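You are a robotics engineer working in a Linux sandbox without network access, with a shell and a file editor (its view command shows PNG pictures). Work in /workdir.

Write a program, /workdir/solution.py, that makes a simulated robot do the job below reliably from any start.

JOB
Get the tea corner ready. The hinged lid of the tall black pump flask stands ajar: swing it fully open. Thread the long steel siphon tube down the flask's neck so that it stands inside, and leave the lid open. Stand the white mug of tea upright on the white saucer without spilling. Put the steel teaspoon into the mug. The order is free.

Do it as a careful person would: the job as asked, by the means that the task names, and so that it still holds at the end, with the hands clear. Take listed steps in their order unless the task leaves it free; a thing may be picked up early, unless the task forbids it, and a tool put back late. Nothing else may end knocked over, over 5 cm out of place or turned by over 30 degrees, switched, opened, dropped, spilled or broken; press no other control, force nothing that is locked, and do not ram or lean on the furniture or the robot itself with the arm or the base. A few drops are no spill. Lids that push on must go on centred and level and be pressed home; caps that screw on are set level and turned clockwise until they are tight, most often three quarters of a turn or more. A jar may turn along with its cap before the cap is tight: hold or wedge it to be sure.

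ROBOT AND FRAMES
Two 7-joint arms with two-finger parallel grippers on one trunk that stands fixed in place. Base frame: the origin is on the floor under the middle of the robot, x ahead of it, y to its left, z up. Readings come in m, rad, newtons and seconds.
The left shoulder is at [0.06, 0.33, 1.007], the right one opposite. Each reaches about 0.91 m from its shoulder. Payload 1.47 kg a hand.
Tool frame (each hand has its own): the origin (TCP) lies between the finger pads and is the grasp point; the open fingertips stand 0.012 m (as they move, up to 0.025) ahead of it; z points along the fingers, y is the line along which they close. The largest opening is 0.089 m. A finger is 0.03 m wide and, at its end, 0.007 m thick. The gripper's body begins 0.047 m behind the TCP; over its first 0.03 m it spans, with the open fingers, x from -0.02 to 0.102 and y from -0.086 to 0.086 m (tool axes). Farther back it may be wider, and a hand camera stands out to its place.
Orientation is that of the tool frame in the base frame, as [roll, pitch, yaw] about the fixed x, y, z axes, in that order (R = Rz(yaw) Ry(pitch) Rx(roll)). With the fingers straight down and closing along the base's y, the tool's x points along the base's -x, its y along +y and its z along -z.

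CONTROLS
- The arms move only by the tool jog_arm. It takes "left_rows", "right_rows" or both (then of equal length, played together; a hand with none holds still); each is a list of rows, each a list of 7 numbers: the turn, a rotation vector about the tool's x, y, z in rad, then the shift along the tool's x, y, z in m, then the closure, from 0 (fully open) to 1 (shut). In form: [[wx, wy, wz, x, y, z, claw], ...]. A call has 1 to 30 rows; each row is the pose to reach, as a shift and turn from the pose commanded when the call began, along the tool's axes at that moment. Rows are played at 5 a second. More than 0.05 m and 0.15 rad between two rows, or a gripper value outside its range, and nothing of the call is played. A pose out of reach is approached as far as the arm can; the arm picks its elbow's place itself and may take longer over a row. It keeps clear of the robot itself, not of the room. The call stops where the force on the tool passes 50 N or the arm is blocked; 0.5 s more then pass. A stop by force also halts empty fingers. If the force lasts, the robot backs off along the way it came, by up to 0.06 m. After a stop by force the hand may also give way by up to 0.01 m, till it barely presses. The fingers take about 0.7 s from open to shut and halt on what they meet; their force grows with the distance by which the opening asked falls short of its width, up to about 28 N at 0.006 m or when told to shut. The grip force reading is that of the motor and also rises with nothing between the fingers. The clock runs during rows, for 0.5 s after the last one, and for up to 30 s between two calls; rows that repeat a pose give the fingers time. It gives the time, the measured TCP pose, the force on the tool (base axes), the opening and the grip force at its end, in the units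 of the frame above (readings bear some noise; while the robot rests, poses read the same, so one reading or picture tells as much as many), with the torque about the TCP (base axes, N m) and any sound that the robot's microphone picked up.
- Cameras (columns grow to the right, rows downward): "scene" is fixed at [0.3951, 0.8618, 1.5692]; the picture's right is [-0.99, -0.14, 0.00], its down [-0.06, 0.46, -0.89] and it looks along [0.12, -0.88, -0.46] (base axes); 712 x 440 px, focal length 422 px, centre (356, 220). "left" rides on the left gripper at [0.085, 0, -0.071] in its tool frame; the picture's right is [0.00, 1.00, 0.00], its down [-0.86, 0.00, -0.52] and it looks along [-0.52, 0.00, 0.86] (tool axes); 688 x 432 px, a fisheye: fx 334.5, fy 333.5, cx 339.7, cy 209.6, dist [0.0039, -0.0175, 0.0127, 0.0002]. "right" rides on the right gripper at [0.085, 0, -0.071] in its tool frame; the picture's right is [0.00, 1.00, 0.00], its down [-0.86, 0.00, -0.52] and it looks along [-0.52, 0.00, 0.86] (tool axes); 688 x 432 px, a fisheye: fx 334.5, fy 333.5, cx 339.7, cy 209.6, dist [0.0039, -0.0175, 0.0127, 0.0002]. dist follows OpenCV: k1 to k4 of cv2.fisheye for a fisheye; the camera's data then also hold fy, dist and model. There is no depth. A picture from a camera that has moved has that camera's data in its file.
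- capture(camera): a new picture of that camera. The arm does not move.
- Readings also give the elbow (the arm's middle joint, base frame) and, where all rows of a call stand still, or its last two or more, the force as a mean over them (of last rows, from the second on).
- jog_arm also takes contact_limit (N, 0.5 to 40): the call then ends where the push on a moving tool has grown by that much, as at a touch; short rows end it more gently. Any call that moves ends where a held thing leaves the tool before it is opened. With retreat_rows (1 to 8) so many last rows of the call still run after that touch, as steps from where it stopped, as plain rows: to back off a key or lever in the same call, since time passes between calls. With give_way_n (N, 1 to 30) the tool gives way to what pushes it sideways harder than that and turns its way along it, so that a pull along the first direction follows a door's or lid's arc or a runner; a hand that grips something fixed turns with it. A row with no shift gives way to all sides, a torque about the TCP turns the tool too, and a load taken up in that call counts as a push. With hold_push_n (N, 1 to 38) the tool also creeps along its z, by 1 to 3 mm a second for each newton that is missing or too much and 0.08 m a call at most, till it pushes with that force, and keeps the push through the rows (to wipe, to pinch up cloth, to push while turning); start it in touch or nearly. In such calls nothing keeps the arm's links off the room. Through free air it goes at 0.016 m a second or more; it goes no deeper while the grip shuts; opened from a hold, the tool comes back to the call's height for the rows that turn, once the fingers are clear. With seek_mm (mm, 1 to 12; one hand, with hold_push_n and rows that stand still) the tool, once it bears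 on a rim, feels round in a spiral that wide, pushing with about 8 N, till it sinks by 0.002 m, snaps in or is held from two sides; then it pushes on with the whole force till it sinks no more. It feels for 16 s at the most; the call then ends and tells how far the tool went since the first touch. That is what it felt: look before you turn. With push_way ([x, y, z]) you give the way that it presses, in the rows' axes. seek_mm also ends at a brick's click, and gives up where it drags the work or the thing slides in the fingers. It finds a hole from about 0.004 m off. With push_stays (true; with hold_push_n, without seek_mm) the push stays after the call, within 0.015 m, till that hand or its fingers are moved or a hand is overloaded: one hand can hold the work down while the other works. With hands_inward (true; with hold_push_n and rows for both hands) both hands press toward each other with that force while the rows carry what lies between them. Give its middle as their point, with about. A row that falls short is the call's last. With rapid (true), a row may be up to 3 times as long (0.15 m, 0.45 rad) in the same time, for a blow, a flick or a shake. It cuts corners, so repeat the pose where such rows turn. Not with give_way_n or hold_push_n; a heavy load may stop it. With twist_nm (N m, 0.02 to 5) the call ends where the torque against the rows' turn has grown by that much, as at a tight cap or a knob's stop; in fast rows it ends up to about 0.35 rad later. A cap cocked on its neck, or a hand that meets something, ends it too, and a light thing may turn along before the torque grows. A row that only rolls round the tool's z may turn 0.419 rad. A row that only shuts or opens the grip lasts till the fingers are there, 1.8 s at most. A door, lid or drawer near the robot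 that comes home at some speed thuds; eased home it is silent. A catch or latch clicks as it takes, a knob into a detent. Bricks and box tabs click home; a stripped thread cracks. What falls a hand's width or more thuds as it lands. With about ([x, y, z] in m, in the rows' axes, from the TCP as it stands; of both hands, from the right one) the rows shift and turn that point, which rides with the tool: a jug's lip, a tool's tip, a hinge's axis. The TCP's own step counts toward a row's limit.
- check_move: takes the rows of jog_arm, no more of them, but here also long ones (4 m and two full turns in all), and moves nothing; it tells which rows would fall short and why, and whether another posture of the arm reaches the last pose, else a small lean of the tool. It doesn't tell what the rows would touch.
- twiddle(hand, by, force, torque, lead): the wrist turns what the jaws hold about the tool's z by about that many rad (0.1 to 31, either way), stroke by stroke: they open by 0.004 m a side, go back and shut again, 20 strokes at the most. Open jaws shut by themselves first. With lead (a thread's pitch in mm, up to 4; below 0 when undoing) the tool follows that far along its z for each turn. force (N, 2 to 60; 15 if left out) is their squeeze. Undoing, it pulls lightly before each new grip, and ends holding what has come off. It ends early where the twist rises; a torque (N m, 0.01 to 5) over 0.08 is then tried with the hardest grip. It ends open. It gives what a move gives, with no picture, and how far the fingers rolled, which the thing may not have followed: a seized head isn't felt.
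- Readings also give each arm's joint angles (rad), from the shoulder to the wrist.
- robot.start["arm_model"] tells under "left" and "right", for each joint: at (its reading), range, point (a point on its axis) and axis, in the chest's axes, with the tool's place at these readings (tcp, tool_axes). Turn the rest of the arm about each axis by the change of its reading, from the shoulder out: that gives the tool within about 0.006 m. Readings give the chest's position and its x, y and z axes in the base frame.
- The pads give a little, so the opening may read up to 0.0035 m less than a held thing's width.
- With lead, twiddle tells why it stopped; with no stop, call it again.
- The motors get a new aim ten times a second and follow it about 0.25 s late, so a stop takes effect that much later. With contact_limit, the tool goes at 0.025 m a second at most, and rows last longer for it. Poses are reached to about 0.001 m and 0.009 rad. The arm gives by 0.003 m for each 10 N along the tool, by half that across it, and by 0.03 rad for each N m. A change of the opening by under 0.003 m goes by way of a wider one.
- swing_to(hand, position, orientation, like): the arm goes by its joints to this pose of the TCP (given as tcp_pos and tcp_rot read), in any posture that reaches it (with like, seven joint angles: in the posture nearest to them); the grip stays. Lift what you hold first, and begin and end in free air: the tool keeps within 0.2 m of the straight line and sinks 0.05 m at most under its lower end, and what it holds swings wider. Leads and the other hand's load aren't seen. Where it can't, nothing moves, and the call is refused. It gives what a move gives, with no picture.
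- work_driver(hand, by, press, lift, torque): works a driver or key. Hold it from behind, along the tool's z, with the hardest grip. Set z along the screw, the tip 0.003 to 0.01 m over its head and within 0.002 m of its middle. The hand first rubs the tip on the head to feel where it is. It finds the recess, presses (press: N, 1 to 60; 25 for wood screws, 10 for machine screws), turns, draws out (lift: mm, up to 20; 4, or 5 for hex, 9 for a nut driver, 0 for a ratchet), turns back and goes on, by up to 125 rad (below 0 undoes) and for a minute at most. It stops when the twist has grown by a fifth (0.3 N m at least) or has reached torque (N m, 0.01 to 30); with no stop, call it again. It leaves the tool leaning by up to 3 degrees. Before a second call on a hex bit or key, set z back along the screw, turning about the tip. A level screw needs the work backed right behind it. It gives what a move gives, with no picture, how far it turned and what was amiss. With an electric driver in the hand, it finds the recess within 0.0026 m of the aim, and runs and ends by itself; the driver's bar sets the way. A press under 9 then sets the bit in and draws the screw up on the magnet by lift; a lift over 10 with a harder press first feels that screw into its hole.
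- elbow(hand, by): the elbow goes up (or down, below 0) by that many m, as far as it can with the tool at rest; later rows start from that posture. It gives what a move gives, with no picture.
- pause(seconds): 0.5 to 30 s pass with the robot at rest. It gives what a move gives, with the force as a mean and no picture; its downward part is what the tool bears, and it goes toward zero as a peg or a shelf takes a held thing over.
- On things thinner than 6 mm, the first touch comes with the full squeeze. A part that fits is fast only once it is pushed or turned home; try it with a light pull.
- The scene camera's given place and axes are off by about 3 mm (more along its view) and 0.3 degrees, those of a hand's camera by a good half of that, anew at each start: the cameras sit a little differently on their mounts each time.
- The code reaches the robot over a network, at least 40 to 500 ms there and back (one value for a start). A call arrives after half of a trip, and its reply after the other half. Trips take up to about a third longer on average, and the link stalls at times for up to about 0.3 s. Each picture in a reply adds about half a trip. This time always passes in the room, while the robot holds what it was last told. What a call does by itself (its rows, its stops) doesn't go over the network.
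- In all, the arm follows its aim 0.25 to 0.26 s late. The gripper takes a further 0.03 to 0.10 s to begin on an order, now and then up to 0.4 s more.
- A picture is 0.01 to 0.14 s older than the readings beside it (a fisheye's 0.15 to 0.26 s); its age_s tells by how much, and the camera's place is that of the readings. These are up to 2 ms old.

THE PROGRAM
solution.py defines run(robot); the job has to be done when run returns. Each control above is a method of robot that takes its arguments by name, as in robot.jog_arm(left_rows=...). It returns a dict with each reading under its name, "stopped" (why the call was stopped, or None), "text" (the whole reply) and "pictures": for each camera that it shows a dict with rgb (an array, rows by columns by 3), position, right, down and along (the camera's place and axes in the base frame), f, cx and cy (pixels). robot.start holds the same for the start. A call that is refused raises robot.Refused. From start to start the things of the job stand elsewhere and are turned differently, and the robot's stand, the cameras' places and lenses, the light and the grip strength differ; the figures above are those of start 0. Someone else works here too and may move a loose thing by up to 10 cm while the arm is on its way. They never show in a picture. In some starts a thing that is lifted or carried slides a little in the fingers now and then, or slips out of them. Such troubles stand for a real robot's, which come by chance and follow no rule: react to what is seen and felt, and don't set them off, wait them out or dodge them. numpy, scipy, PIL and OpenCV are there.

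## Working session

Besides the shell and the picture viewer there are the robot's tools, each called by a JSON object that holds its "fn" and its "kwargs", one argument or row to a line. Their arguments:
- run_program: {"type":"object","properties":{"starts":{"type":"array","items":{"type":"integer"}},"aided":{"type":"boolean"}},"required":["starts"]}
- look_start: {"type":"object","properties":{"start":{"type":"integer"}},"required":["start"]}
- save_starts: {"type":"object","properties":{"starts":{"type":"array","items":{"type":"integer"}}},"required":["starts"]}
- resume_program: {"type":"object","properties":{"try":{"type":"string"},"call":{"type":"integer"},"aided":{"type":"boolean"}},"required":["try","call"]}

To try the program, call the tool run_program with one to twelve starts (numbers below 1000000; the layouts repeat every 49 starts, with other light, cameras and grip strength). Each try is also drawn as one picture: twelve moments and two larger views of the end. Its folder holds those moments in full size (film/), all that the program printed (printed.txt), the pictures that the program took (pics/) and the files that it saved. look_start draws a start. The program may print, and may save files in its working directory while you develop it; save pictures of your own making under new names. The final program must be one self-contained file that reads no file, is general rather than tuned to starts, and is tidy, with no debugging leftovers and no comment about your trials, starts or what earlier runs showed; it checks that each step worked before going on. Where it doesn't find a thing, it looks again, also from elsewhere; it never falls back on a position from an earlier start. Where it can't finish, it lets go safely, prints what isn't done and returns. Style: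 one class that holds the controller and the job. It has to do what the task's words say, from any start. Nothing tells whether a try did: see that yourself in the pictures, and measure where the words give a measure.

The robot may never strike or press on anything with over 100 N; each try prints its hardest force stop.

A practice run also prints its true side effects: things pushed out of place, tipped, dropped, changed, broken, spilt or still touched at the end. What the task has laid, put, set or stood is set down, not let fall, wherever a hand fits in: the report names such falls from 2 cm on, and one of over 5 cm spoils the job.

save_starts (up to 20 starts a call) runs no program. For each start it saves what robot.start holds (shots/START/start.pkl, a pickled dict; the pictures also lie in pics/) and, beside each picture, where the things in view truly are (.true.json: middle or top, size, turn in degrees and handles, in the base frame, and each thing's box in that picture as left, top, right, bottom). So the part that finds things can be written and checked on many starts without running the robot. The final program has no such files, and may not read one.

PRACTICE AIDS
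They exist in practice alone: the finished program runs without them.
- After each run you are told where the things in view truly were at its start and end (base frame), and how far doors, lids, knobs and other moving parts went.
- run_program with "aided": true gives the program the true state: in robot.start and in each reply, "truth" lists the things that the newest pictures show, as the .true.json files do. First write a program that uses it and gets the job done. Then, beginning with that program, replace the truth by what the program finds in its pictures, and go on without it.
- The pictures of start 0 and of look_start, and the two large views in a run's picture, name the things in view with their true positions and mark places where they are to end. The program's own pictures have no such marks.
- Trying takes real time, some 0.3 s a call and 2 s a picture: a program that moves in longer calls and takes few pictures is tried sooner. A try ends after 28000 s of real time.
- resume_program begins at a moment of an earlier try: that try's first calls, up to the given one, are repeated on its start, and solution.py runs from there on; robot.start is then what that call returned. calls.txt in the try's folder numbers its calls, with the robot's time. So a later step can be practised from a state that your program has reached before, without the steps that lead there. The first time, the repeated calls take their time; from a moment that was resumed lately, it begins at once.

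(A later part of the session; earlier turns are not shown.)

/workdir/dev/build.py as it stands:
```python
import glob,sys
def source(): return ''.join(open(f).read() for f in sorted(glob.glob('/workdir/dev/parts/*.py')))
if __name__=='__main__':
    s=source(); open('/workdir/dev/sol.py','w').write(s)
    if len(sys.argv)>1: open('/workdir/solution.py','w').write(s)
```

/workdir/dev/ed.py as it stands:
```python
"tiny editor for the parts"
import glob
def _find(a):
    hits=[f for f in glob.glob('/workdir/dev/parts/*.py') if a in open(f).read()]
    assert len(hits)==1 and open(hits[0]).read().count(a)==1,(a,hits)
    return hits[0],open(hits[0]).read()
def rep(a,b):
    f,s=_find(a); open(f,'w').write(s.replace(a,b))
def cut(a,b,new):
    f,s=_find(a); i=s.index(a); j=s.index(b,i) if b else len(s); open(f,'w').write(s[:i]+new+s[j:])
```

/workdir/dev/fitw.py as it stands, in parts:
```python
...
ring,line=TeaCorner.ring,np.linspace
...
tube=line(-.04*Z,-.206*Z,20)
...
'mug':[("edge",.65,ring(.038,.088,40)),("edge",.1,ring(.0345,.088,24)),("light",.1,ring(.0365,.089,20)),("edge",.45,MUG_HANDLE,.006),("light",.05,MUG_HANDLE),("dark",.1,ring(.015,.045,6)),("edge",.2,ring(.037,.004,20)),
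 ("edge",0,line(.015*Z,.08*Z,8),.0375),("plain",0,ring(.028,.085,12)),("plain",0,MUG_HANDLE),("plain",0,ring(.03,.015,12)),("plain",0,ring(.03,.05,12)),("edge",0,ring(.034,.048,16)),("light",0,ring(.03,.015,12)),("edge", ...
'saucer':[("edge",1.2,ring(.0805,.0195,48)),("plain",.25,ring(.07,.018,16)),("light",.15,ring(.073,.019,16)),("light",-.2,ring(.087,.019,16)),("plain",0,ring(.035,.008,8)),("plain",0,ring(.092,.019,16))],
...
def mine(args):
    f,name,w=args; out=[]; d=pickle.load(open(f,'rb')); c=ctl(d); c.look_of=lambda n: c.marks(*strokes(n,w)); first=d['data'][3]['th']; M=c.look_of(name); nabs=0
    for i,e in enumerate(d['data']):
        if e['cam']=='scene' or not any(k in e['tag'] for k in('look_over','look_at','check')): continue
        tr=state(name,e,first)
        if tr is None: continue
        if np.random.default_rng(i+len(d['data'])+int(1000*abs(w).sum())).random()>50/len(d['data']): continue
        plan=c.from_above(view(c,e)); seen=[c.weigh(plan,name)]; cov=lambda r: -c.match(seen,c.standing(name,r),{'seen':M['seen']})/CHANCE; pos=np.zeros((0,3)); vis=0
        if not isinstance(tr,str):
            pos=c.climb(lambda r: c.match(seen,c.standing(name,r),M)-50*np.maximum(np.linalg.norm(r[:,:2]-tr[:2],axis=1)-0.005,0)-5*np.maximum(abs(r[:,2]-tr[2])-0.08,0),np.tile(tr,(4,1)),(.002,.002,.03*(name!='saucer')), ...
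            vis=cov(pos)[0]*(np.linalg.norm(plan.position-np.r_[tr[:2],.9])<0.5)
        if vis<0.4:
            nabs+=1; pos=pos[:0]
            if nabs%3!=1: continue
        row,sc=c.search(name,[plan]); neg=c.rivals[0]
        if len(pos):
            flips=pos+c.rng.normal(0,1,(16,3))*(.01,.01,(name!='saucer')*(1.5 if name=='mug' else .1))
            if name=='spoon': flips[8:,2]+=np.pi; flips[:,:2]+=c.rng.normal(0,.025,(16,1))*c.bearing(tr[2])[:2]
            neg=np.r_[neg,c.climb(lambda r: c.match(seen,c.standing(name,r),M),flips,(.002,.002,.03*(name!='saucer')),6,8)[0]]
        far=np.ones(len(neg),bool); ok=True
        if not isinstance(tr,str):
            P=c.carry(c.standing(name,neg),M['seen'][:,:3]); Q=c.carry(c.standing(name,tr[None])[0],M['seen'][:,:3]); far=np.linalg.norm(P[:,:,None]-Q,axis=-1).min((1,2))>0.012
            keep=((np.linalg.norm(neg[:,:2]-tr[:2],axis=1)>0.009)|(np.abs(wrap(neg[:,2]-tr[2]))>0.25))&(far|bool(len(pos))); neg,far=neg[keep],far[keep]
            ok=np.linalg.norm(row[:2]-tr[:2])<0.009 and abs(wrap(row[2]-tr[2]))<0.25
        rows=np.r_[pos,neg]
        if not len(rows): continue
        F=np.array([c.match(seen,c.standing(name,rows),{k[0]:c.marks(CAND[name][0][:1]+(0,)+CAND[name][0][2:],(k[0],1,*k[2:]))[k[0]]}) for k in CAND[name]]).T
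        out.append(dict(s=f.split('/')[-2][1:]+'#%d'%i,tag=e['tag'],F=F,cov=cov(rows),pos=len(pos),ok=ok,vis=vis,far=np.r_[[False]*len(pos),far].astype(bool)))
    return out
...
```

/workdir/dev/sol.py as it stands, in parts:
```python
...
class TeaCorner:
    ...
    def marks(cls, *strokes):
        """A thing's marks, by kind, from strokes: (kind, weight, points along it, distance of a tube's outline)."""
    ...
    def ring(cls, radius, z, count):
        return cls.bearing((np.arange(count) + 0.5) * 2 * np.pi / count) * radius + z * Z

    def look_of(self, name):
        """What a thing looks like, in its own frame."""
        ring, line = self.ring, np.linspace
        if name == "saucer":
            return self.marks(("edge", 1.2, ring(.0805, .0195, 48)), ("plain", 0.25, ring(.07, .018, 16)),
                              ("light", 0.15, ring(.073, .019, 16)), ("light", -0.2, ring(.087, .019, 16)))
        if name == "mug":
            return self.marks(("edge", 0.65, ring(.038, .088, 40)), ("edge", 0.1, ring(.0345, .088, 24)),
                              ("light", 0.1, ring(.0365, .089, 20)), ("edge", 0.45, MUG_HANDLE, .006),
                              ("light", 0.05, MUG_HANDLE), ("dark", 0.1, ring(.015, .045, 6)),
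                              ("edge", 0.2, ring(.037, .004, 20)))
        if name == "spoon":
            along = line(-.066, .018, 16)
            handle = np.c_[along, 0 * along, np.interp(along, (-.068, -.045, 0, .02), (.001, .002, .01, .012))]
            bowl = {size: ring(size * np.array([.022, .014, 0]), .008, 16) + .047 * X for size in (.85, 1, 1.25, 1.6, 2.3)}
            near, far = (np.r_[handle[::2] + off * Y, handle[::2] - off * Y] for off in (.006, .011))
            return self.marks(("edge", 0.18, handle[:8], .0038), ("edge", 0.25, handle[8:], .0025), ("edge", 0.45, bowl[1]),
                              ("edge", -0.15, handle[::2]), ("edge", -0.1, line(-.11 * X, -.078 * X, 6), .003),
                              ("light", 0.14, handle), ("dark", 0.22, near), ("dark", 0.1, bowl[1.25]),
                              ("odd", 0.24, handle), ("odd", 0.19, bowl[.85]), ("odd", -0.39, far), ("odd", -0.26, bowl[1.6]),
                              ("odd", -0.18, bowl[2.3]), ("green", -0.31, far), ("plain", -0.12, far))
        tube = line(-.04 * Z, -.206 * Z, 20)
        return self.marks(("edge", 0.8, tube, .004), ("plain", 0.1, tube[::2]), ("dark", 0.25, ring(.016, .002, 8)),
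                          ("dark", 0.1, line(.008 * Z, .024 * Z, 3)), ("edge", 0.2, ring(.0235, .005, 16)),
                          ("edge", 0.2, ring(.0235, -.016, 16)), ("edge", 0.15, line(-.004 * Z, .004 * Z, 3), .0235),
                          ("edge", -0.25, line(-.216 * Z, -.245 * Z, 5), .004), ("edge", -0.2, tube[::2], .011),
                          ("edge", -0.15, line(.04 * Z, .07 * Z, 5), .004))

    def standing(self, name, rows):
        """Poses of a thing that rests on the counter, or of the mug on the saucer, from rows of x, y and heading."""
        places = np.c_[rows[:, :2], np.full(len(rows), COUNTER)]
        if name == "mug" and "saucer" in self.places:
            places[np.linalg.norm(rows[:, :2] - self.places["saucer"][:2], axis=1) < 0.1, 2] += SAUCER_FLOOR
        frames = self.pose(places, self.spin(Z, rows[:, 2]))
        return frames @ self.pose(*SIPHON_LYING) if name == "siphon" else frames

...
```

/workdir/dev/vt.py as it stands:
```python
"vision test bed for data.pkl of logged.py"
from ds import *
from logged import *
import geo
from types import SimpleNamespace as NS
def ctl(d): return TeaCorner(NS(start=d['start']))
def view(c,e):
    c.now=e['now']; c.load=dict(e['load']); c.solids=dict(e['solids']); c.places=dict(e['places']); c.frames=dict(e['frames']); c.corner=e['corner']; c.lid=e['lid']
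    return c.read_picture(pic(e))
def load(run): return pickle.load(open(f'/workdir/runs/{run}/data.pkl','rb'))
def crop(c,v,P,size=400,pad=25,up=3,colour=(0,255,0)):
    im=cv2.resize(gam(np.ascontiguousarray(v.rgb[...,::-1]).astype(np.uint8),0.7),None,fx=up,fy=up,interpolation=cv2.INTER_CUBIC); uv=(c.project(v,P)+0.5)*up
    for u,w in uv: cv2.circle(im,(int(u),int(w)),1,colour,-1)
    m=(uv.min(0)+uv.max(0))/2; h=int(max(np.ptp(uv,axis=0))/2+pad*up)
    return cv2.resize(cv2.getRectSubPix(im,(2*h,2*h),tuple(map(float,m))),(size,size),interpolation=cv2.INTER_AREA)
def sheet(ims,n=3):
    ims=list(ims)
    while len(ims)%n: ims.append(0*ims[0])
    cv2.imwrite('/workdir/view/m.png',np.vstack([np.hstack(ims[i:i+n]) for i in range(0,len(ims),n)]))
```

View /workdir/view/m.png

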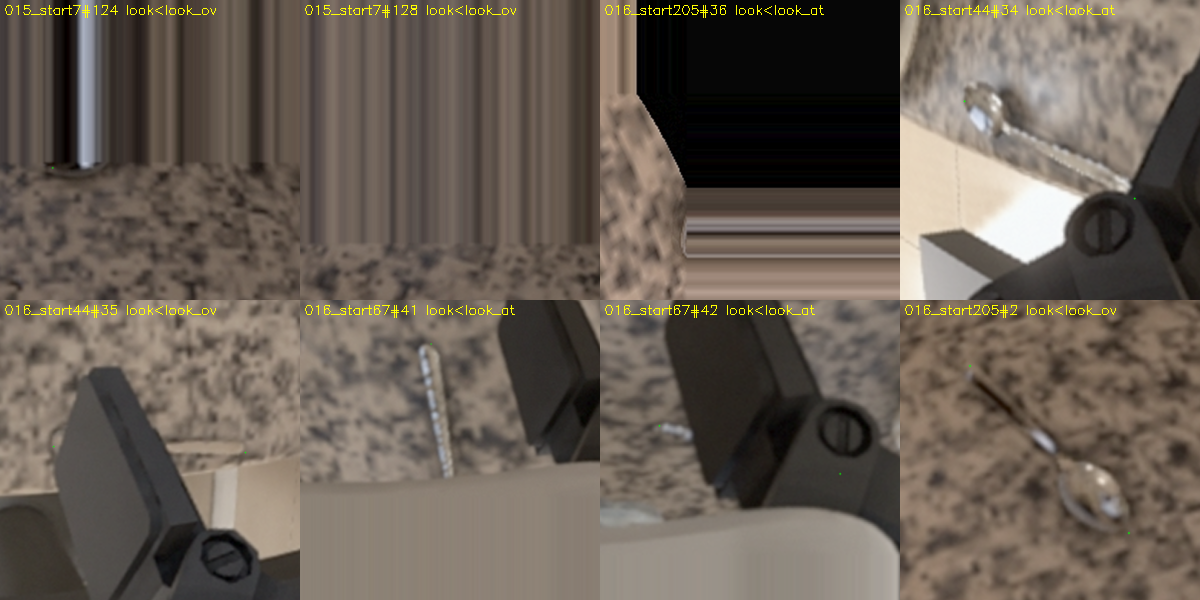

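```bash
cd /workdir; cat > /tmp/e1.py <<'E'
from ed import *
cut('''        return self.marks(("edge", 0.8, tube, .004),''','''    def standing(''','''        return self.marks(("edge", 0.58, tube, .004), ("edge", -0.26, tube[::2], .011), ("odd", 0.16, tube),
                          ("odd", -0.32, np.r_[tube[::2] + .014 * Y, tube[::2] - .014 * Y]),
                          ("edge", 0.13, ring(.0235, .005, 16)), ("edge", 0.17, ring(.0235, -.011, 16)),
                          ("edge", 0.1, ring(.0235, -.016, 16)), ("edge", 0.17, line(-.004 * Z, .004 * Z, 3), .0235),
                          ("dark", 0.16, ring(.016, .002, 8)), ("odd", 0.08, ring(.016, .002, 8)),
                          ("odd", -0.18, ring(.04, 0, 12)), ("edge", -0.1, line(-.01 * Z, .01 * Z, 3), .004),
                          ("edge", -0.13, line(-.216 * Z, -.245 * Z, 5), .004), ("edge", -0.08, line(.04 * Z, .07 * Z, 5), .004))

''')
E
dev/py /tmp/e1.py; python3 dev/build.py; dev/py dev/evalv.py siphon; cat solution.py; cat dev/lg.py
```

```text
survey 16 mean [-0.4  0.9 -0.1] sd [2.4 1.1 0.4] max [4.6 2.7 0.6] like [0.58 0.63 0.68] bad []
find 16 mean [-1.2  1.   0.2] sd [1.6 1.5 0.3] max [3.5 4.  0.7] like [0.69 0.74 0.86] bad []
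check 32 mean [-0.5  0.2 -0.2] sd [2.2 1.4 1.5] max [5.5 2.8 5.5] like [0.33 0.51 0.9 ] bad []
import sys
sys.path.insert(0, "/workdir/dev")
from logged import run
import sys,pickle,numpy as np,glob
np.set_printoptions(precision=3,suppress=True,linewidth=200)
def data(s): return pickle.load(open(sorted(glob.glob(f'/workdir/runs/*_start{s}/data.pkl'))[-1],'rb'))
def show(s,t0,t1,name=None):
    for n,kw,r in data(s)['log']:
        if t0<=r['time_s']<=t1:
            h='left' if 'left_rows' in kw else 'right'; rows=kw.get(h+'_rows',[])
            t=[t for t in r.get('truth') or [] if t['name']==name]
            print(r['time_s'],h[0],len(rows),'CL' if 'contact_limit' in kw else '',r[h+'_tcp_pos'],'F',r[h+'_ft_force'],'w',r[h+'_opening'],r[h+'_grip_force'],(r['stopped'] or '')[11:62],[t[0].get(k) for k in ('centre','yaw','tilt','now') if k in t[0]] if t else '',[l for l in r['text'].split('\n') if 'sound' in l.lower() or 'thud' in l or 'heard' in l] or '')
if __name__=='__main__':
    if len(sys.argv)==2: print([(d['now']['time_s'],d['stage'][:3]+':'+d['tag']) for d in data(sys.argv[1])['data'] if d['cam']=='scene'])
    else: show(sys.argv[1],float(sys.argv[2]),float(sys.argv[3]),' '.join(sys.argv[4:]))
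```

{"fn": "run_program", "kwargs": {
  "starts": [353,354,355,356,357,358,359,360],
  "aided": true
}}

```text
start 353: the simulator could not run this start; take another

start 354: the simulator could not run this start; take another

start 355: the simulator could not run this start; take another

start 356: the simulator could not run this start; take another

start 357: the simulator could not run this start; take another

start 358: the simulator could not run this start; take another

start 359: the simulator could not run this start; take another

start 360: the simulator could not run this start; take another
```

```bash
cd /workdir; df -h /workdir /tmp | cat; free -m; ps aux --sort=-%mem | head -8 | cut -c1-200; ls -t runs | head -5; du -sh runs; python3 -c "import solution; print('imports', solution.run)"
```

```text
Filesystem      Size  Used Avail Use% Mounted on
/dev/vda        252G  3.4G   78G   5% /
/dev/vda        252G  3.4G   78G   5% /
               total        used        free      shared  buff/cache   available
Mem:            3987         346        3165          13         698        3641
Swap:              0           0           0
USER       PID %CPU %MEM    VSZ   RSS TTY      STAT START   TIME COMMAND
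root         1  0.4  0.3  69412 14204 ?        S<Ll 16:45   1:51 /process_api --firecracker-init --addr 0.0.0.0:2024 --max-ws-buffer-size 32768 --block-local-connections --log-vsock-port 5002 --contro
agent      525  0.0  0.1   6000  5032 ?        Ss   16:46   0:01 bash /dev/fd/3
agent     6765  0.0  0.1   7112  4212 ?        R    23:27   0:00 ps aux --sort=-%mem
agent     6767  0.0  0.0   7696  3388 ?        S    23:27   0:00 cut -c1-200
agent     6758  0.0  0.0   6000  3280 ?        S    23:27   0:00 bash /dev/fd/3
agent     6766  0.0  0.0   7696  3192 ?        S    23:27   0:00 head -8
018_start352
018_start344
018_start348
018_start347
018_start343
1.8G	runs
imports <function run at 0x7f62da594f40>
```

{"fn": "run_program", "kwargs": {
  "starts": [402],
  "aided": true
}}

```text
start 402: the program ran to its end; ended at 355 s after 133 calls; force stops 0; side effects: none; picture: runs/020_start402/film.png
truly, at the start (base frame, m): far flask lid middle [0.672, -0.195, 1.243], turned to 34.3 degrees (shut 0.0, open 95.0); flask siphon middle [0.468, -0.097, 0.915], turned 148.0 degrees; mug middle [0.636, 0.245, 0.945], turned 5.0 degrees; saucer middle [0.424, 0.219, 0.911], turned 73.0 degrees; teaspoon middle [0.561, 0.06, 0.907], turned -85.0 degrees; pump flask middle [0.685, -0.212, 1.046], turned 36.0 degrees; far flask pump middle [0.656, -0.173, 1.251], slid to -0.0 (shut 0.0, open 0.022)
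truly, at the end (base frame, m): far flask lid middle [0.621, -0.125, 1.263], turned to 95.0 degrees (shut 0.0, open 95.0); flask siphon middle [0.68, -0.2, 1.074], turned -103.0 degrees; mug middle [0.445, 0.221, 0.952], turned 5.0 degrees; saucer middle [0.424, 0.219, 0.911], turned 73.0 degrees; teaspoon middle [0.447, 0.213, 0.976], turned 160.0 degrees
truly, parts that move: far flask lid turns from 0 (shut) to 95 (open) degrees: 34.3 at the start, 34.3 to 95 on the way, 95 at the end; far flask pump slides from 0 (shut) to 22 (open) mm: -0 at the start, -0 to -0 on the way, -0 at the end; soap bottle flip cap turns from 0 (shut) to 160 (open) degrees: 152 at the start, 152 to 152 on the way, 152 at the end; tap spout turns from 0 (shut) to 115 (open) degrees: 0 at the start, 0 to 0 on the way, 0 at the end; far window handle turns from 0 (shut) to 90 (open) degrees: 0 at the start, 0 to 0 on the way, 0 at the end; tap lever turns from 0 (shut) to 45 (open) degrees: -0 at the start, -0 to -0 on the way, -0 at the end
The tea corner is ready.
```

{"fn": "run_program", "kwargs": {
  "starts": [354,355,356,357,358,359,360,361],
  "aided": true
}}

```text
start 354: the program ran to its end; ended at 329 s after 152 calls; force stops 0; side effects: none; picture: runs/021_start354/film.png
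truly, at the start (base frame, m): far flask lid middle [0.709, -0.287, 1.243], turned to 34.3 degrees (shut 0.0, open 95.0); flask siphon middle [0.468, -0.097, 0.915], turned 148.0 degrees; flask top [0.707, -0.295, 0.949], turned -14.0 degrees; mug middle [0.651, 0.227, 0.945], turned 48.0 degrees; saucer middle [0.439, 0.203, 0.911], turned -21.0 degrees; teaspoon middle [0.54, 0.07, 0.907], turned 0.0 degrees; pump flask middle [0.704, -0.308, 1.046], turned -14.0 degrees; far flask pump middle [0.716, -0.261, 1.251], slid to -0.0 (shut 0.0, open 0.022)
truly, at the end (base frame, m): far flask lid middle [0.73, -0.203, 1.263], turned to 95.0 degrees (shut 0.0, open 95.0); flask siphon middle [0.708, -0.3, 1.074], turned -141.0 degrees; mug middle [0.453, 0.222, 0.952], turned 48.0 degrees; saucer middle [0.439, 0.203, 0.911], turned -21.0 degrees; teaspoon middle [0.431, 0.191, 0.975], turned 43.0 degrees
truly, parts that move: far flask lid turns from 0 (shut) to 95 (open) degrees: 34.3 at the start, 34.3 to 95 on the way, 95 at the end; far flask pump slides from 0 (shut) to 22 (open) mm: -0 at the start, -0 to -0 on the way, -0 at the end; soap bottle flip cap turns from 0 (shut) to 160 (open) degrees: 152 at the start, 152 to 152 on the way, 152 at the end; tap spout turns from 0 (shut) to 115 (open) degrees: 0 at the start, 0 to 0 on the way, 0 at the end; tap lever turns from 0 (shut) to 45 (open) degrees: -0 at the start, -0 to -0 on the way, -0 at the end; far window handle turns from 0 (shut) to 90 (open) degrees: 0 at the start, 0 to 0 on the way, 0 at the end
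Trouble: the spoon slipped out of the fingers.
The tea corner is ready.

start 355: the program ran to its end; ended at 319 s after 131 calls; force stops 0; side effects: none; picture: runs/021_start355/film.png
truly, at the start (base frame, m): far flask lid middle [0.618, -0.264, 1.243], turned to 34.3 degrees (shut 0.0, open 95.0); flask siphon middle [0.468, -0.097, 0.915], turned 148.0 degrees; mug middle [0.658, 0.195, 0.945], turned -156.0 degrees; saucer middle [0.461, 0.152, 0.911], turned 174.0 degrees; teaspoon middle [0.629, -0.046, 0.907], turned 167.0 degrees; pump flask middle [0.619, -0.243, 1.046], turned 177.0 degrees
truly, at the end (base frame, m): far flask lid middle [0.612, -0.35, 1.263], turned to 95.0 degrees (shut 0.0, open 95.0); flask siphon middle [0.619, -0.259, 1.074], turned 103.0 degrees; mug middle [0.447, 0.147, 0.952], turned -158.0 degrees; saucer middle [0.461, 0.152, 0.911], turned 174.0 degrees; teaspoon middle [0.472, 0.134, 0.976], turned 109.0 degrees
truly, parts that move: far flask lid turns from 0 (shut) to 95 (open) degrees: 34.3 at the start, 34.3 to 95 on the way, 95 at the end; soap bottle flip cap turns from 0 (shut) to 160 (open) degrees: 152 at the start, 152 to 152 on the way, 152 at the end; far flask pump slides from 0 (shut) to 22 (open) mm: -0 at the start, -0 to -0 on the way, -0 at the end; tap spout turns from 0 (shut) to 115 (open) degrees: 0 at the start, 0 to 0 on the way, 0 at the end; far window handle turns from 0 (shut) to 90 (open) degrees: 0 at the start, 0 to 0 on the way, 0 at the end; tap lever turns from 0 (shut) to 45 (open) degrees: -0 at the start, -0 to -0 on the way, -0 at the end
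The tea corner is ready.

start 356: the program ran to its end; ended at 369 s after 156 calls; force stops 0; side effects: none; picture: runs/021_start356/film.png
truly, at the start (base frame, m): far flask lid middle [0.75, -0.162, 1.243], turned to 34.3 degrees (shut 0.0, open 95.0); flask siphon middle [0.518, -0.097, 0.915], turned 148.0 degrees; mug middle [0.69, 0.259, 0.945], turned -12.0 degrees; saucer middle [0.49, 0.193, 0.911], turned -110.0 degrees; teaspoon middle [0.563, 0.045, 0.907], turned 0.0 degrees
truly, at the end (base frame, m): far flask lid middle [0.824, -0.116, 1.263], turned to 95.0 degrees (shut 0.0, open 95.0); flask siphon middle [0.737, -0.164, 1.074], turned -161.0 degrees; flask top [0.743, -0.166, 0.949], turned -58.0 degrees; mug middle [0.514, 0.187, 0.952], turned -12.0 degrees; saucer middle [0.49, 0.193, 0.911], turned -110.0 degrees; teaspoon middle [0.483, 0.166, 0.98], turned 67.0 degrees
truly, parts that move: far flask lid turns from 0 (shut) to 95 (open) degrees: 34.3 at the start, 34.3 to 95 on the way, 95 at the end; soap bottle flip cap turns from 0 (shut) to 160 (open) degrees: 152 at the start, 152 to 152 on the way, 152 at the end; far flask pump slides from 0 (shut) to 22 (open) mm: -0 at the start, -0 to -0 on the way, -0 at the end; tap lever turns from 0 (shut) to 45 (open) degrees: -0 at the start, -0 to -0 on the way, -0 at the end; tap spout turns from 0 (shut) to 115 (open) degrees: 0 at the start, 0 to 0 on the way, 0 at the end; far window handle turns from 0 (shut) to 90 (open) degrees: 0 at the start, 0 to 0 on the way, 0 at the end
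Trouble: the spoon slipped out of the fingers.
The tea corner is ready.

start 357: the program ran to its end; ended at 333 s after 134 calls; force stops 0; side effects: none; picture: runs/021_start357/film.png
truly, at the start (base frame, m): far flask lid middle [0.712, -0.274, 1.243], turned to 34.3 degrees (shut 0.0, open 95.0); flask siphon middle [0.518, -0.097, 0.915], turned 148.0 degrees; mug middle [0.7, 0.209, 0.945], turned 90.0 degrees; saucer middle [0.549, 0.193, 0.911], turned -10.0 degrees; teaspoon middle [0.508, 0.056, 0.907], turned -5.0 degrees; far flask pump middle [0.698, -0.251, 1.251], slid to -0.0 (shut 0.0, open 0.022)
truly, at the end (base frame, m): far flask lid middle [0.668, -0.2, 1.263], turned to 95.0 degrees (shut 0.0, open 95.0); flask siphon middle [0.715, -0.279, 1.074], turned -153.0 degrees; flask top [0.716, -0.281, 0.949], turned 31.0 degrees; mug middle [0.551, 0.214, 0.952], turned 91.0 degrees; saucer middle [0.549, 0.193, 0.911], turned -10.0 degrees; teaspoon middle [0.543, 0.178, 0.974], turned 57.0 degrees; far flask pump middle [0.657, -0.182, 1.243], slid to -0.0 (shut 0.0, open 0.022)
truly, parts that move: far flask lid turns from 0 (shut) to 95 (open) degrees: 34.3 at the start, 34.3 to 95 on the way, 95 at the end; far flask pump slides from 0 (shut) to 22 (open) mm: -0 at the start, -0 to -0 on the way, -0 at the end; soap bottle flip cap turns from 0 (shut) to 160 (open) degrees: 152 at the start, 152 to 152 on the way, 152 at the end; tap spout turns from 0 (shut) to 115 (open) degrees: 0 at the start, 0 to 0 on the way, 0 at the end; tap lever turns from 0 (shut) to 45 (open) degrees: -0 at the start, -0 to -0 on the way, -0 at the end; far window handle turns from 0 (shut) to 90 (open) degrees: 0 at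 the start, 0 to 0 on the way, 0 at the end
The tea corner is ready.

start 358: the program ran to its end; ended at 285 s after 129 calls; force stops 0; side effects: none; picture: runs/021_start358/film.png
truly, at the start (base frame, m): far flask lid middle [0.628, -0.245, 1.243], turned to 34.3 degrees (shut 0.0, open 95.0); flask siphon middle [0.368, -0.097, 0.915], turned 148.0 degrees; mug middle [0.544, 0.211, 0.945], turned 172.0 degrees; saucer middle [0.38, 0.19, 0.911], turned -90.0 degrees; teaspoon middle [0.44, 0.07, 0.907], turned 0.0 degrees; pump flask middle [0.623, -0.266, 1.046], turned -12.0 degrees; far flask pump middle [0.633, -0.219, 1.251], slid to -0.0 (shut 0.0, open 0.022); bottle cap middle [0.626, 0.064, 1.187], turned -140.0 degrees; soap bottle flip cap middle [0.705, 0.204, 1.106], turned to 152.0 degrees (shut 0.0, open 160.0); bottle cap middle [0.703, 0.138, 1.187], turned -132.0 degrees; tap spout middle [0.701, 0.546, 1.162], turned to 0.0 degrees (shut 0.0, open 115.0); water bottle middle [0.626, 0.064, 1.045], turned -140.0 degrees
truly, at the end (base frame, m): far flask lid middle [0.646, -0.161, 1.263], turned to 95.0 degrees (shut 0.0, open 95.0); flask siphon middle [0.622, -0.258, 1.074], turned -120.0 degrees; mug middle [0.368, 0.181, 0.952], turned -141.0 degrees; saucer middle [0.38, 0.19, 0.911], turned -90.0 degrees; teaspoon middle [0.393, 0.211, 0.975], turned -114.0 degrees
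truly, parts that move: far flask lid turns from 0 (shut) to 95 (open) degrees: 34.3 at the start, 34.3 to 95 on the way, 95 at the end; far flask pump slides from 0 (shut) to 22 (open) mm: -0 at the start, -0 to -0 on the way, -0 at the end; soap bottle flip cap turns from 0 (shut) to 160 (open) degrees: 152 at the start, 152 to 152 on the way, 152 at the end; tap spout turns from 0 (shut) to 115 (open) degrees: 0 at the start, 0 to 0 on the way, 0 at the end; tap lever turns from 0 (shut) to 45 (open) degrees: -0 at the start, -0 to -0 on the way, -0 at the end; far window handle turns from 0 (shut) to 90 (open) degrees: 0 at the start, 0 to 0 on the way, 0 at the end
The tea corner is ready.

start 359: the program ran to its end; ended at 351 s after 140 calls; force stops 0; side effects: none; picture: runs/021_start359/film.png
truly, at the start (base frame, m): far flask lid middle [0.746, -0.303, 1.243], turned to 34.3 degrees (shut 0.0, open 95.0); flask siphon middle [0.518, -0.097, 0.915], turned 148.0 degrees; flask top [0.739, -0.298, 0.949], turned -125.0 degrees; mug middle [0.7, 0.209, 0.945], turned 90.0 degrees; saucer middle [0.521, 0.225, 0.911], turned 12.0 degrees; teaspoon middle [0.59, 0.07, 0.907], turned 0.0 degrees
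truly, at the end (base frame, m): far flask lid middle [0.816, -0.356, 1.263], turned to 95.0 degrees (shut 0.0, open 95.0); flask siphon middle [0.736, -0.305, 1.074], turned -175.0 degrees; mug middle [0.521, 0.25, 0.952], turned 90.0 degrees; saucer middle [0.521, 0.225, 0.911], turned 12.0 degrees; teaspoon middle [0.531, 0.216, 0.974], turned 122.0 degrees
truly, parts that move: far flask lid turns from 0 (shut) to 95 (open) degrees: 34.3 at the start, 34.3 to 95 on the way, 95 at the end; soap bottle flip cap turns from 0 (shut) to 160 (open) degrees: 152 at the start, 152 to 152 on the way, 152 at the end; tap lever turns from 0 (shut) to 45 (open) degrees: -0 at the start, -0 to -0 on the way, -0 at the end; tap spout turns from 0 (shut) to 115 (open) degrees: 0 at the start, 0 to 0 on the way, 0 at the end; far window handle turns from 0 (shut) to 90 (open) degrees: 0 at the start, 0 to 0 on the way, 0 at the end
The tea corner is ready.

start 360: the program ran to its end; ended at 340 s after 145 calls; force stops 0; side effects: none; picture: runs/021_start360/film.png
truly, at the start (base frame, m): far flask lid middle [0.665, -0.281, 1.243], turned to 34.3 degrees (shut 0.0, open 95.0); flask siphon middle [0.418, -0.147, 0.915], turned 148.0 degrees; flask top [0.657, -0.28, 0.949], turned -96.0 degrees; mug middle [0.616, 0.19, 0.945], turned -94.0 degrees; saucer middle [0.431, 0.159, 0.911], turned -94.0 degrees; teaspoon middle [0.545, -0.079, 0.907], turned 3.0 degrees; pump flask middle [0.644, -0.279, 1.046], turned -96.0 degrees; far flask pump middle [0.692, -0.284, 1.251], slid to -0.0 (shut 0.0, open 0.022)
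truly, at the end (base frame, m): far flask lid middle [0.751, -0.29, 1.263], turned to 95.0 degrees (shut 0.0, open 95.0); flask siphon middle [0.659, -0.282, 1.074], turned -175.0 degrees; mug middle [0.43, 0.147, 0.952], turned -93.0 degrees; saucer middle [0.431, 0.159, 0.911], turned -94.0 degrees; teaspoon middle [0.448, 0.178, 0.975], turned -156.0 degrees
truly, parts that move: far flask lid turns from 0 (shut) to 95 (open) degrees: 34.3 at the start, 34.3 to 95 on the way, 95 at the end; far flask pump slides from 0 (shut) to 22 (open) mm: -0 at the start, -0 to -0 on the way, -0 at the end; soap bottle flip cap turns from 0 (shut) to 160 (open) degrees: 152 at the start, 152 to 152 on the way, 152 at the end; tap spout turns from 0 (shut) to 115 (open) degrees: 0 at the start, 0 to 0 on the way, 0 at the end; tap lever turns from 0 (shut) to 45 (open) degrees: -0 at the start, -0 to -0 on the way, -0 at the end; far window handle turns from 0 (shut) to 90 (open) degrees: 0 at the start, 0 to 0 on the way, 0 at the end
Trouble: the mug has been moved.
The tea corner is ready.

start 361: the program ran to its end; ended at 430 s after 173 calls; force stops 0; side effects: none; picture: runs/021_start361/film.png
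truly, at the start (base frame, m): far flask lid middle [0.602, -0.169, 1.243], turned to 34.3 degrees (shut 0.0, open 95.0); flask siphon middle [0.418, -0.097, 0.915], turned 148.0 degrees; mug middle [0.6, 0.209, 0.945], turned 90.0 degrees; saucer middle [0.407, 0.204, 0.911], turned -81.0 degrees; teaspoon middle [0.533, 0.092, 0.907], turned 89.0 degrees; pump flask middle [0.609, -0.148, 1.046], turned 162.0 degrees; bottle cap middle [0.676, 0.064, 1.187], turned -140.0 degrees
truly, at the end (base frame, m): far flask lid middle [0.575, -0.251, 1.263], turned to 95.0 degrees (shut 0.0, open 95.0); flask siphon middle [0.603, -0.157, 1.074], turned 99.0 degrees; mug middle [0.407, 0.222, 0.952], turned 90.0 degrees; saucer middle [0.407, 0.204, 0.911], turned -81.0 degrees; teaspoon middle [0.427, 0.211, 0.977], turned -142.0 degrees; pump flask middle [0.609, -0.148, 1.046], turned 162.0 degrees
truly, parts that move: far flask lid turns from 0 (shut) to 95 (open) degrees: 34.3 at the start, 34.3 to 95 on the way, 95 at the end; soap bottle flip cap turns from 0 (shut) to 160 (open) degrees: 152 at the start, 152 to 152 on the way, 152 at the end; tap spout turns from 0 (shut) to 115 (open) degrees: 0 at the start, 0 to 0 on the way, 0 at the end; far flask pump slides from 0 (shut) to 22 (open) mm: -0 at the start, -0 to -0 on the way, -0 at the end; far window handle turns from 0 (shut) to 90 (open) degrees: 0 at the start, 0 to 0 on the way, 0 at the end; tap lever turns from 0 (shut) to 45 (open) degrees: -0 at the start, -0 to -0 on the way, -0 at the end
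Trouble: the siphon slipped out of the fingers.
Trouble: the spoon is no longer where it was.
The tea corner is ready.
```

```bash
cd /workdir; cat dev/lg; dev/lg 021_start360 | cut -c1-1800; echo; dev/lg 021_start356 | tail -c 900
```

```text
#!/bin/bash
# lg run [grep-v pattern]
sed -e 's/<attempt<work//; s/<attempt//; s/<thread_siphon//; s/_is_open//; s/_is_placed//; s/  */ /g; s/gap 9\.[0-9]*//' /workdir/runs/$1/log.txt | cut -c1-${W:-105}
 0 0 #-1 work flask 3 [2.1 -0.9 -2 -1] lid 33 score 0.95
 14 5 #1 survey mug 2 [1.3 4.4 2] like 0.80 gap 0.52 
 14 5 #1 survey saucer 2 [1.0 1.9 0] like 1.41 gap 1.86 
 14 5 #1 survey siphon 2 [1.5 3.0 -0] like 0.67 gap 0.39 
 14 5 #1 survey spoon 2 [1.8 1.4 -1] like 0.70 gap 0.49 
 14 5 == survey True
 32 8 #3 find_flask<lid flask 1 [-1.4 -0.5 0 -1] lid 34 score 1.90
 50 12 lid right 0.0 96
 79 22 #6 find_flask<lid flask 1 [-1.0 1.4 1 -1] lid 94 score 2.23
 79 22 == swing_lid True
 82 25 #8 find_flask<siphon_is_in flask 1 [-1.0 -0.7 1 -1] lid 94 score 2.19
 91 28 #10 find_flask<siphon_is_in flask 2 [-0.0 -0.9 -0 -0] lid 95 score 1.91
 97 31 #12 find<pick_siphon siphon 1 [-1.2 3.9 -0] like 0.93 gap 0.34 
 108 34 #13 check<take<pick_siphon siphon 1 [-0.7 4.3 1] like 0.49 gap 0.15 vis 0.52
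 113 36 #14 check<take<pick_siphon siphon 1 [-0.8 3.5 2] like 0.30 gap 0.09 vis 0.34
 118 38 hold right siphon 0.046
 136 42 rise 0.008 grip [-0.695 -0.003]
 158 51 #18 find_flask<siphon_is_in flask 1 [-2.3 0.9 1 -1] lid 94 score 2.27
 167 55 #20 find_flask<siphon_is_in flask 2 [-2.6 0.3 -0 -0] lid 95 score 1.76
 177 58 #21 covered True
 177 58 == thread_siphon True
 181 61 #23 find<mug saucer 1 [-1.6 0.1 0] like 1.55 gap 1.21 
 184 64 #25 find<mug mug 1 [-0.2 -1.2 -1] like 0.99 gap 0.60 
 201 68 #26 check<take<pick_mug mug 1 [-1.3 -1.6 1] like 0.71 gap 0.37 vis 0.99
 204 70 #27 check<take<pick_mug mug 1 [-92.2 20.2 -117] like 0.71 gap 0.02 vis 0.90
 207 71 !! Trouble: the mug has been moved.
 209 74 #29 find<mug saucer 1 [-1.3 1.6 0] like 1.61 gap 1.04 
 213 77 #31 find<mug mug 1 [0.7 -0.9 -0] like 0.96 gap 0.36 
 218 79 #32 find<mug mug 2 [-0.1 -0.2 1] like 0.84 gap 0.87 
 224 81 #33 check<take<pick_mug mug 1 [-0.6 -3.0 1] like 0.70 gap 0.42 vis 0.99
 228 83 #34 check<take<pick_mug mug 1 [-2.0 -3.1 3] like 0.53 gap 0.08 vis 0.90
 233 85 hold left mug 0.0772
 247 97 #35 check<place_mug saucer 1 [-0.7 3.3 0] like 1.39 gap 0.83 vis 0.59
 251 98 ease place_mug left short 0.015 [0.2, 0.9, -3.0]
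 257 103 #37 find<mug saucer 1 [-1.0 3.7 0] like 1.45 gap 1.02 
 260 106 #39 find<mug mug 1 [-0.5 1.0 -20] like 0.83  
 260 106 == place_mug True
 263 109 #41 find<place_spoon mug 1 [-2.4 2.0 -3] like 0.85  
 267 112 #43 find<place_spoon spoon 1 [5.4 0.1 -1] like 0.95 gap 0.30 
 275 115 #44 check<take<pick_spoon spoon 1 [3.9 0.9 0] like 0.91 gap 0.52 vis 0.90
 280 117 #45 check<take<pick_spoon spoon 1 [0.3 1.1 -0] like 0.94 gap 0.52 vis 0.88
 283 118 ease take<pick_spoon<place_spoon left short 0.002 [-0.4, 1.2, 0.4]
 284 119 hold left spoon 0.0092
 316 132 #49 find<spoon_is_in mug 1 [2.5 1.6 132] like 0.66 gap 0.32 
 320 134 #50 tea 0.073
 320 134 == place_spoon True
 322 137 #52 find<mug saucer 1 [1.9 1.0 0] like 1.37 gap 0.65 
 325 140 #54 find<mug mug 1 [-3.6 -1.3 -178] like 0.69 gap 0.29 
 325 140 == place_mug True
 330 143 #56 find_flask<lid flask 1 [2.2 1.7 0 -1] lid 94 score 2.35
 330 143 == swing_lid True
 340 145 == <lambda> True
 340 145 == <lambda> True
 340 145 !! The tea corner is ready.
 340 145 real 780s cpu 84s

000
 291 121 #43 find<place_spoon mug 1 [-2.9 0.7 2] like 0.70 gap 0.35 
 296 124 #45 find<place_spoon spoon 1 [2.3 4.4 2] like 1.03 gap 0.26 
 306 127 #46 check<take<pick_spoon spoon 1 [6.9 3.6 2] like 0.92 gap 0.31 vis 1.00
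 311 129 #47 check<take<pick_spoon spoon 1 [12.5 5.7 2] like 0.72 gap 0.21 vis 1.00
 314 130 ease take<pick_spoon<place_spoon left short 0.003 [0.9, 0.1, 0.1]
 316 131 hold left spoon 0.009
 343 143 #51 find<spoon_is_in mug 1 [-2.5 2.6 -0] like 0.75 gap 0.42 
 347 145 #52 tea 0.066
 347 145 == place_spoon True
 350 148 #54 find<mug saucer 1 [1.7 4.2 0] like 1.19 gap 0.48 
 354 151 #56 find<mug mug 1 [0.4 2.0 1] like 0.71 gap 0.40 
 354 151 == place_mug True
 359 154 #58 find_flask<lid flask 1 [1.1 0.8 1 -0] lid 95 score 2.20
 359 154 == swing_lid True
 369 156 == <lambda> True
 369 156 == <lambda> True
 369 156 !! The tea corner is ready.
 369 156 real 808s cpu 88s
```

View /workdir/runs/021_start356/film.png

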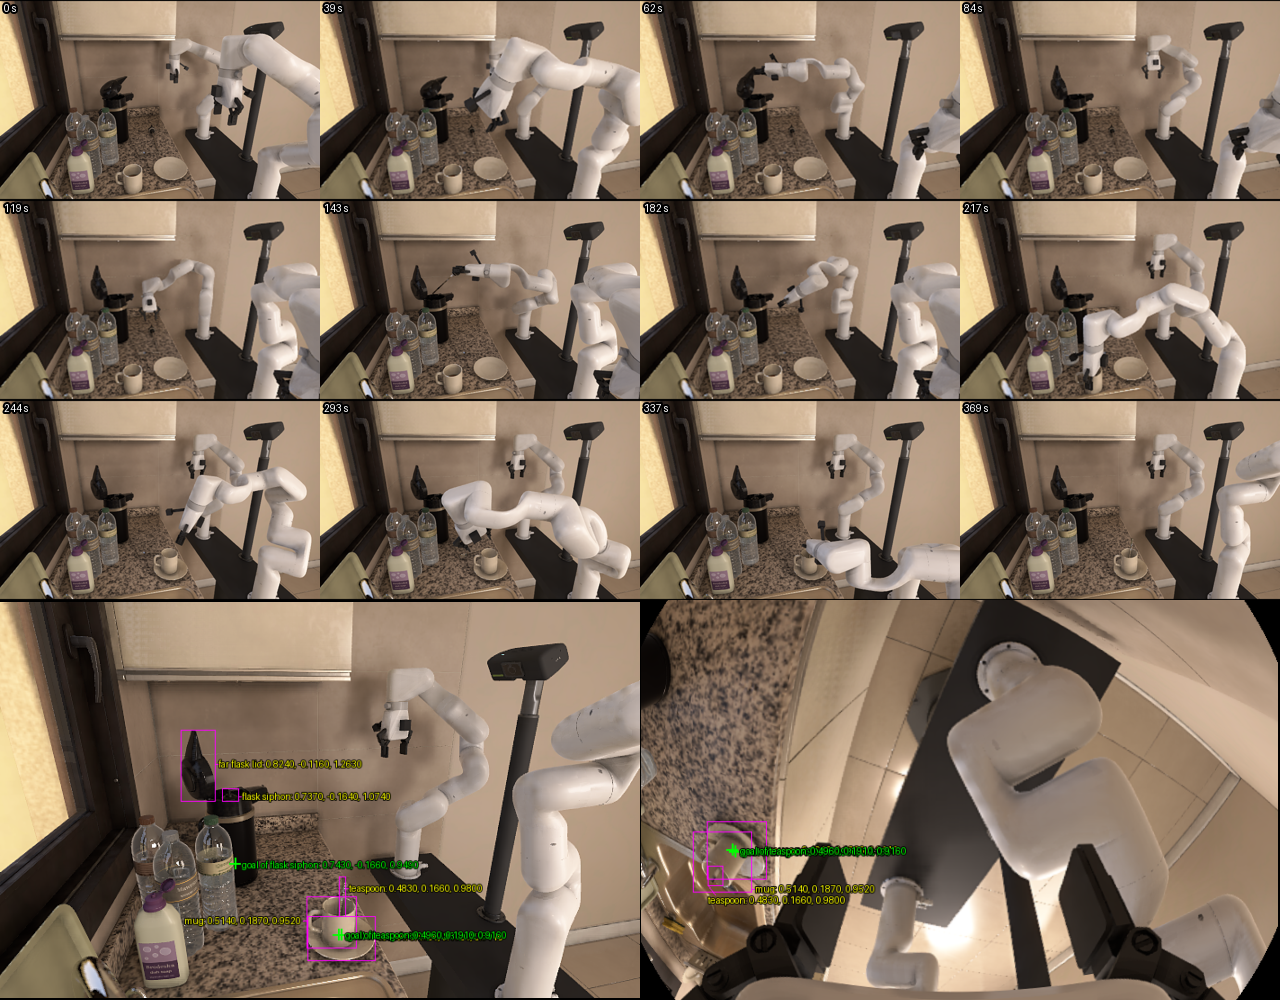

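```bash
cd /workdir; python3 - <<'E'
s=open('dev/fitw.py').read()
s=s.replace('''("light",0,ring(.03,.015,12)),("edge",0,ring(.05,.088,20))],''','''("light",0,ring(.03,.015,12)),("edge",0,ring(.05,.088,20)),
 ("odd",0,ring(.015,.045,6)),("green",0,ring(.015,.045,6)),("odd",0,ring(.0365,.089,20)),("odd",0,MUG_HANDLE),("plain",0,ring(.015,.045,6)),("dark",0,ring(.026,.045,10)),("edge",0,MUG_HANDLE),("edge",0,ring(.044,.088,20)),("edge",0,ring(.028,.088,16)),("dark",0,ring(.0365,.089,20)),("dark",0,MUG_HANDLE),("edge",0,MUG_HANDLE,.013)],''')
s=s.replace("random()>50/len(d['data'])","random()>float(os.environ.get('N',50))/len(d['data'])")
open('dev/fitw.py','w').write(s)
E
(N=25 CAP=4000 dev/py dev/fitw.py mug 3 0.03 > /tmp/fit_mug.txt 2>&1 &) ; sleep 1; echo ok
```

```text
ok
```

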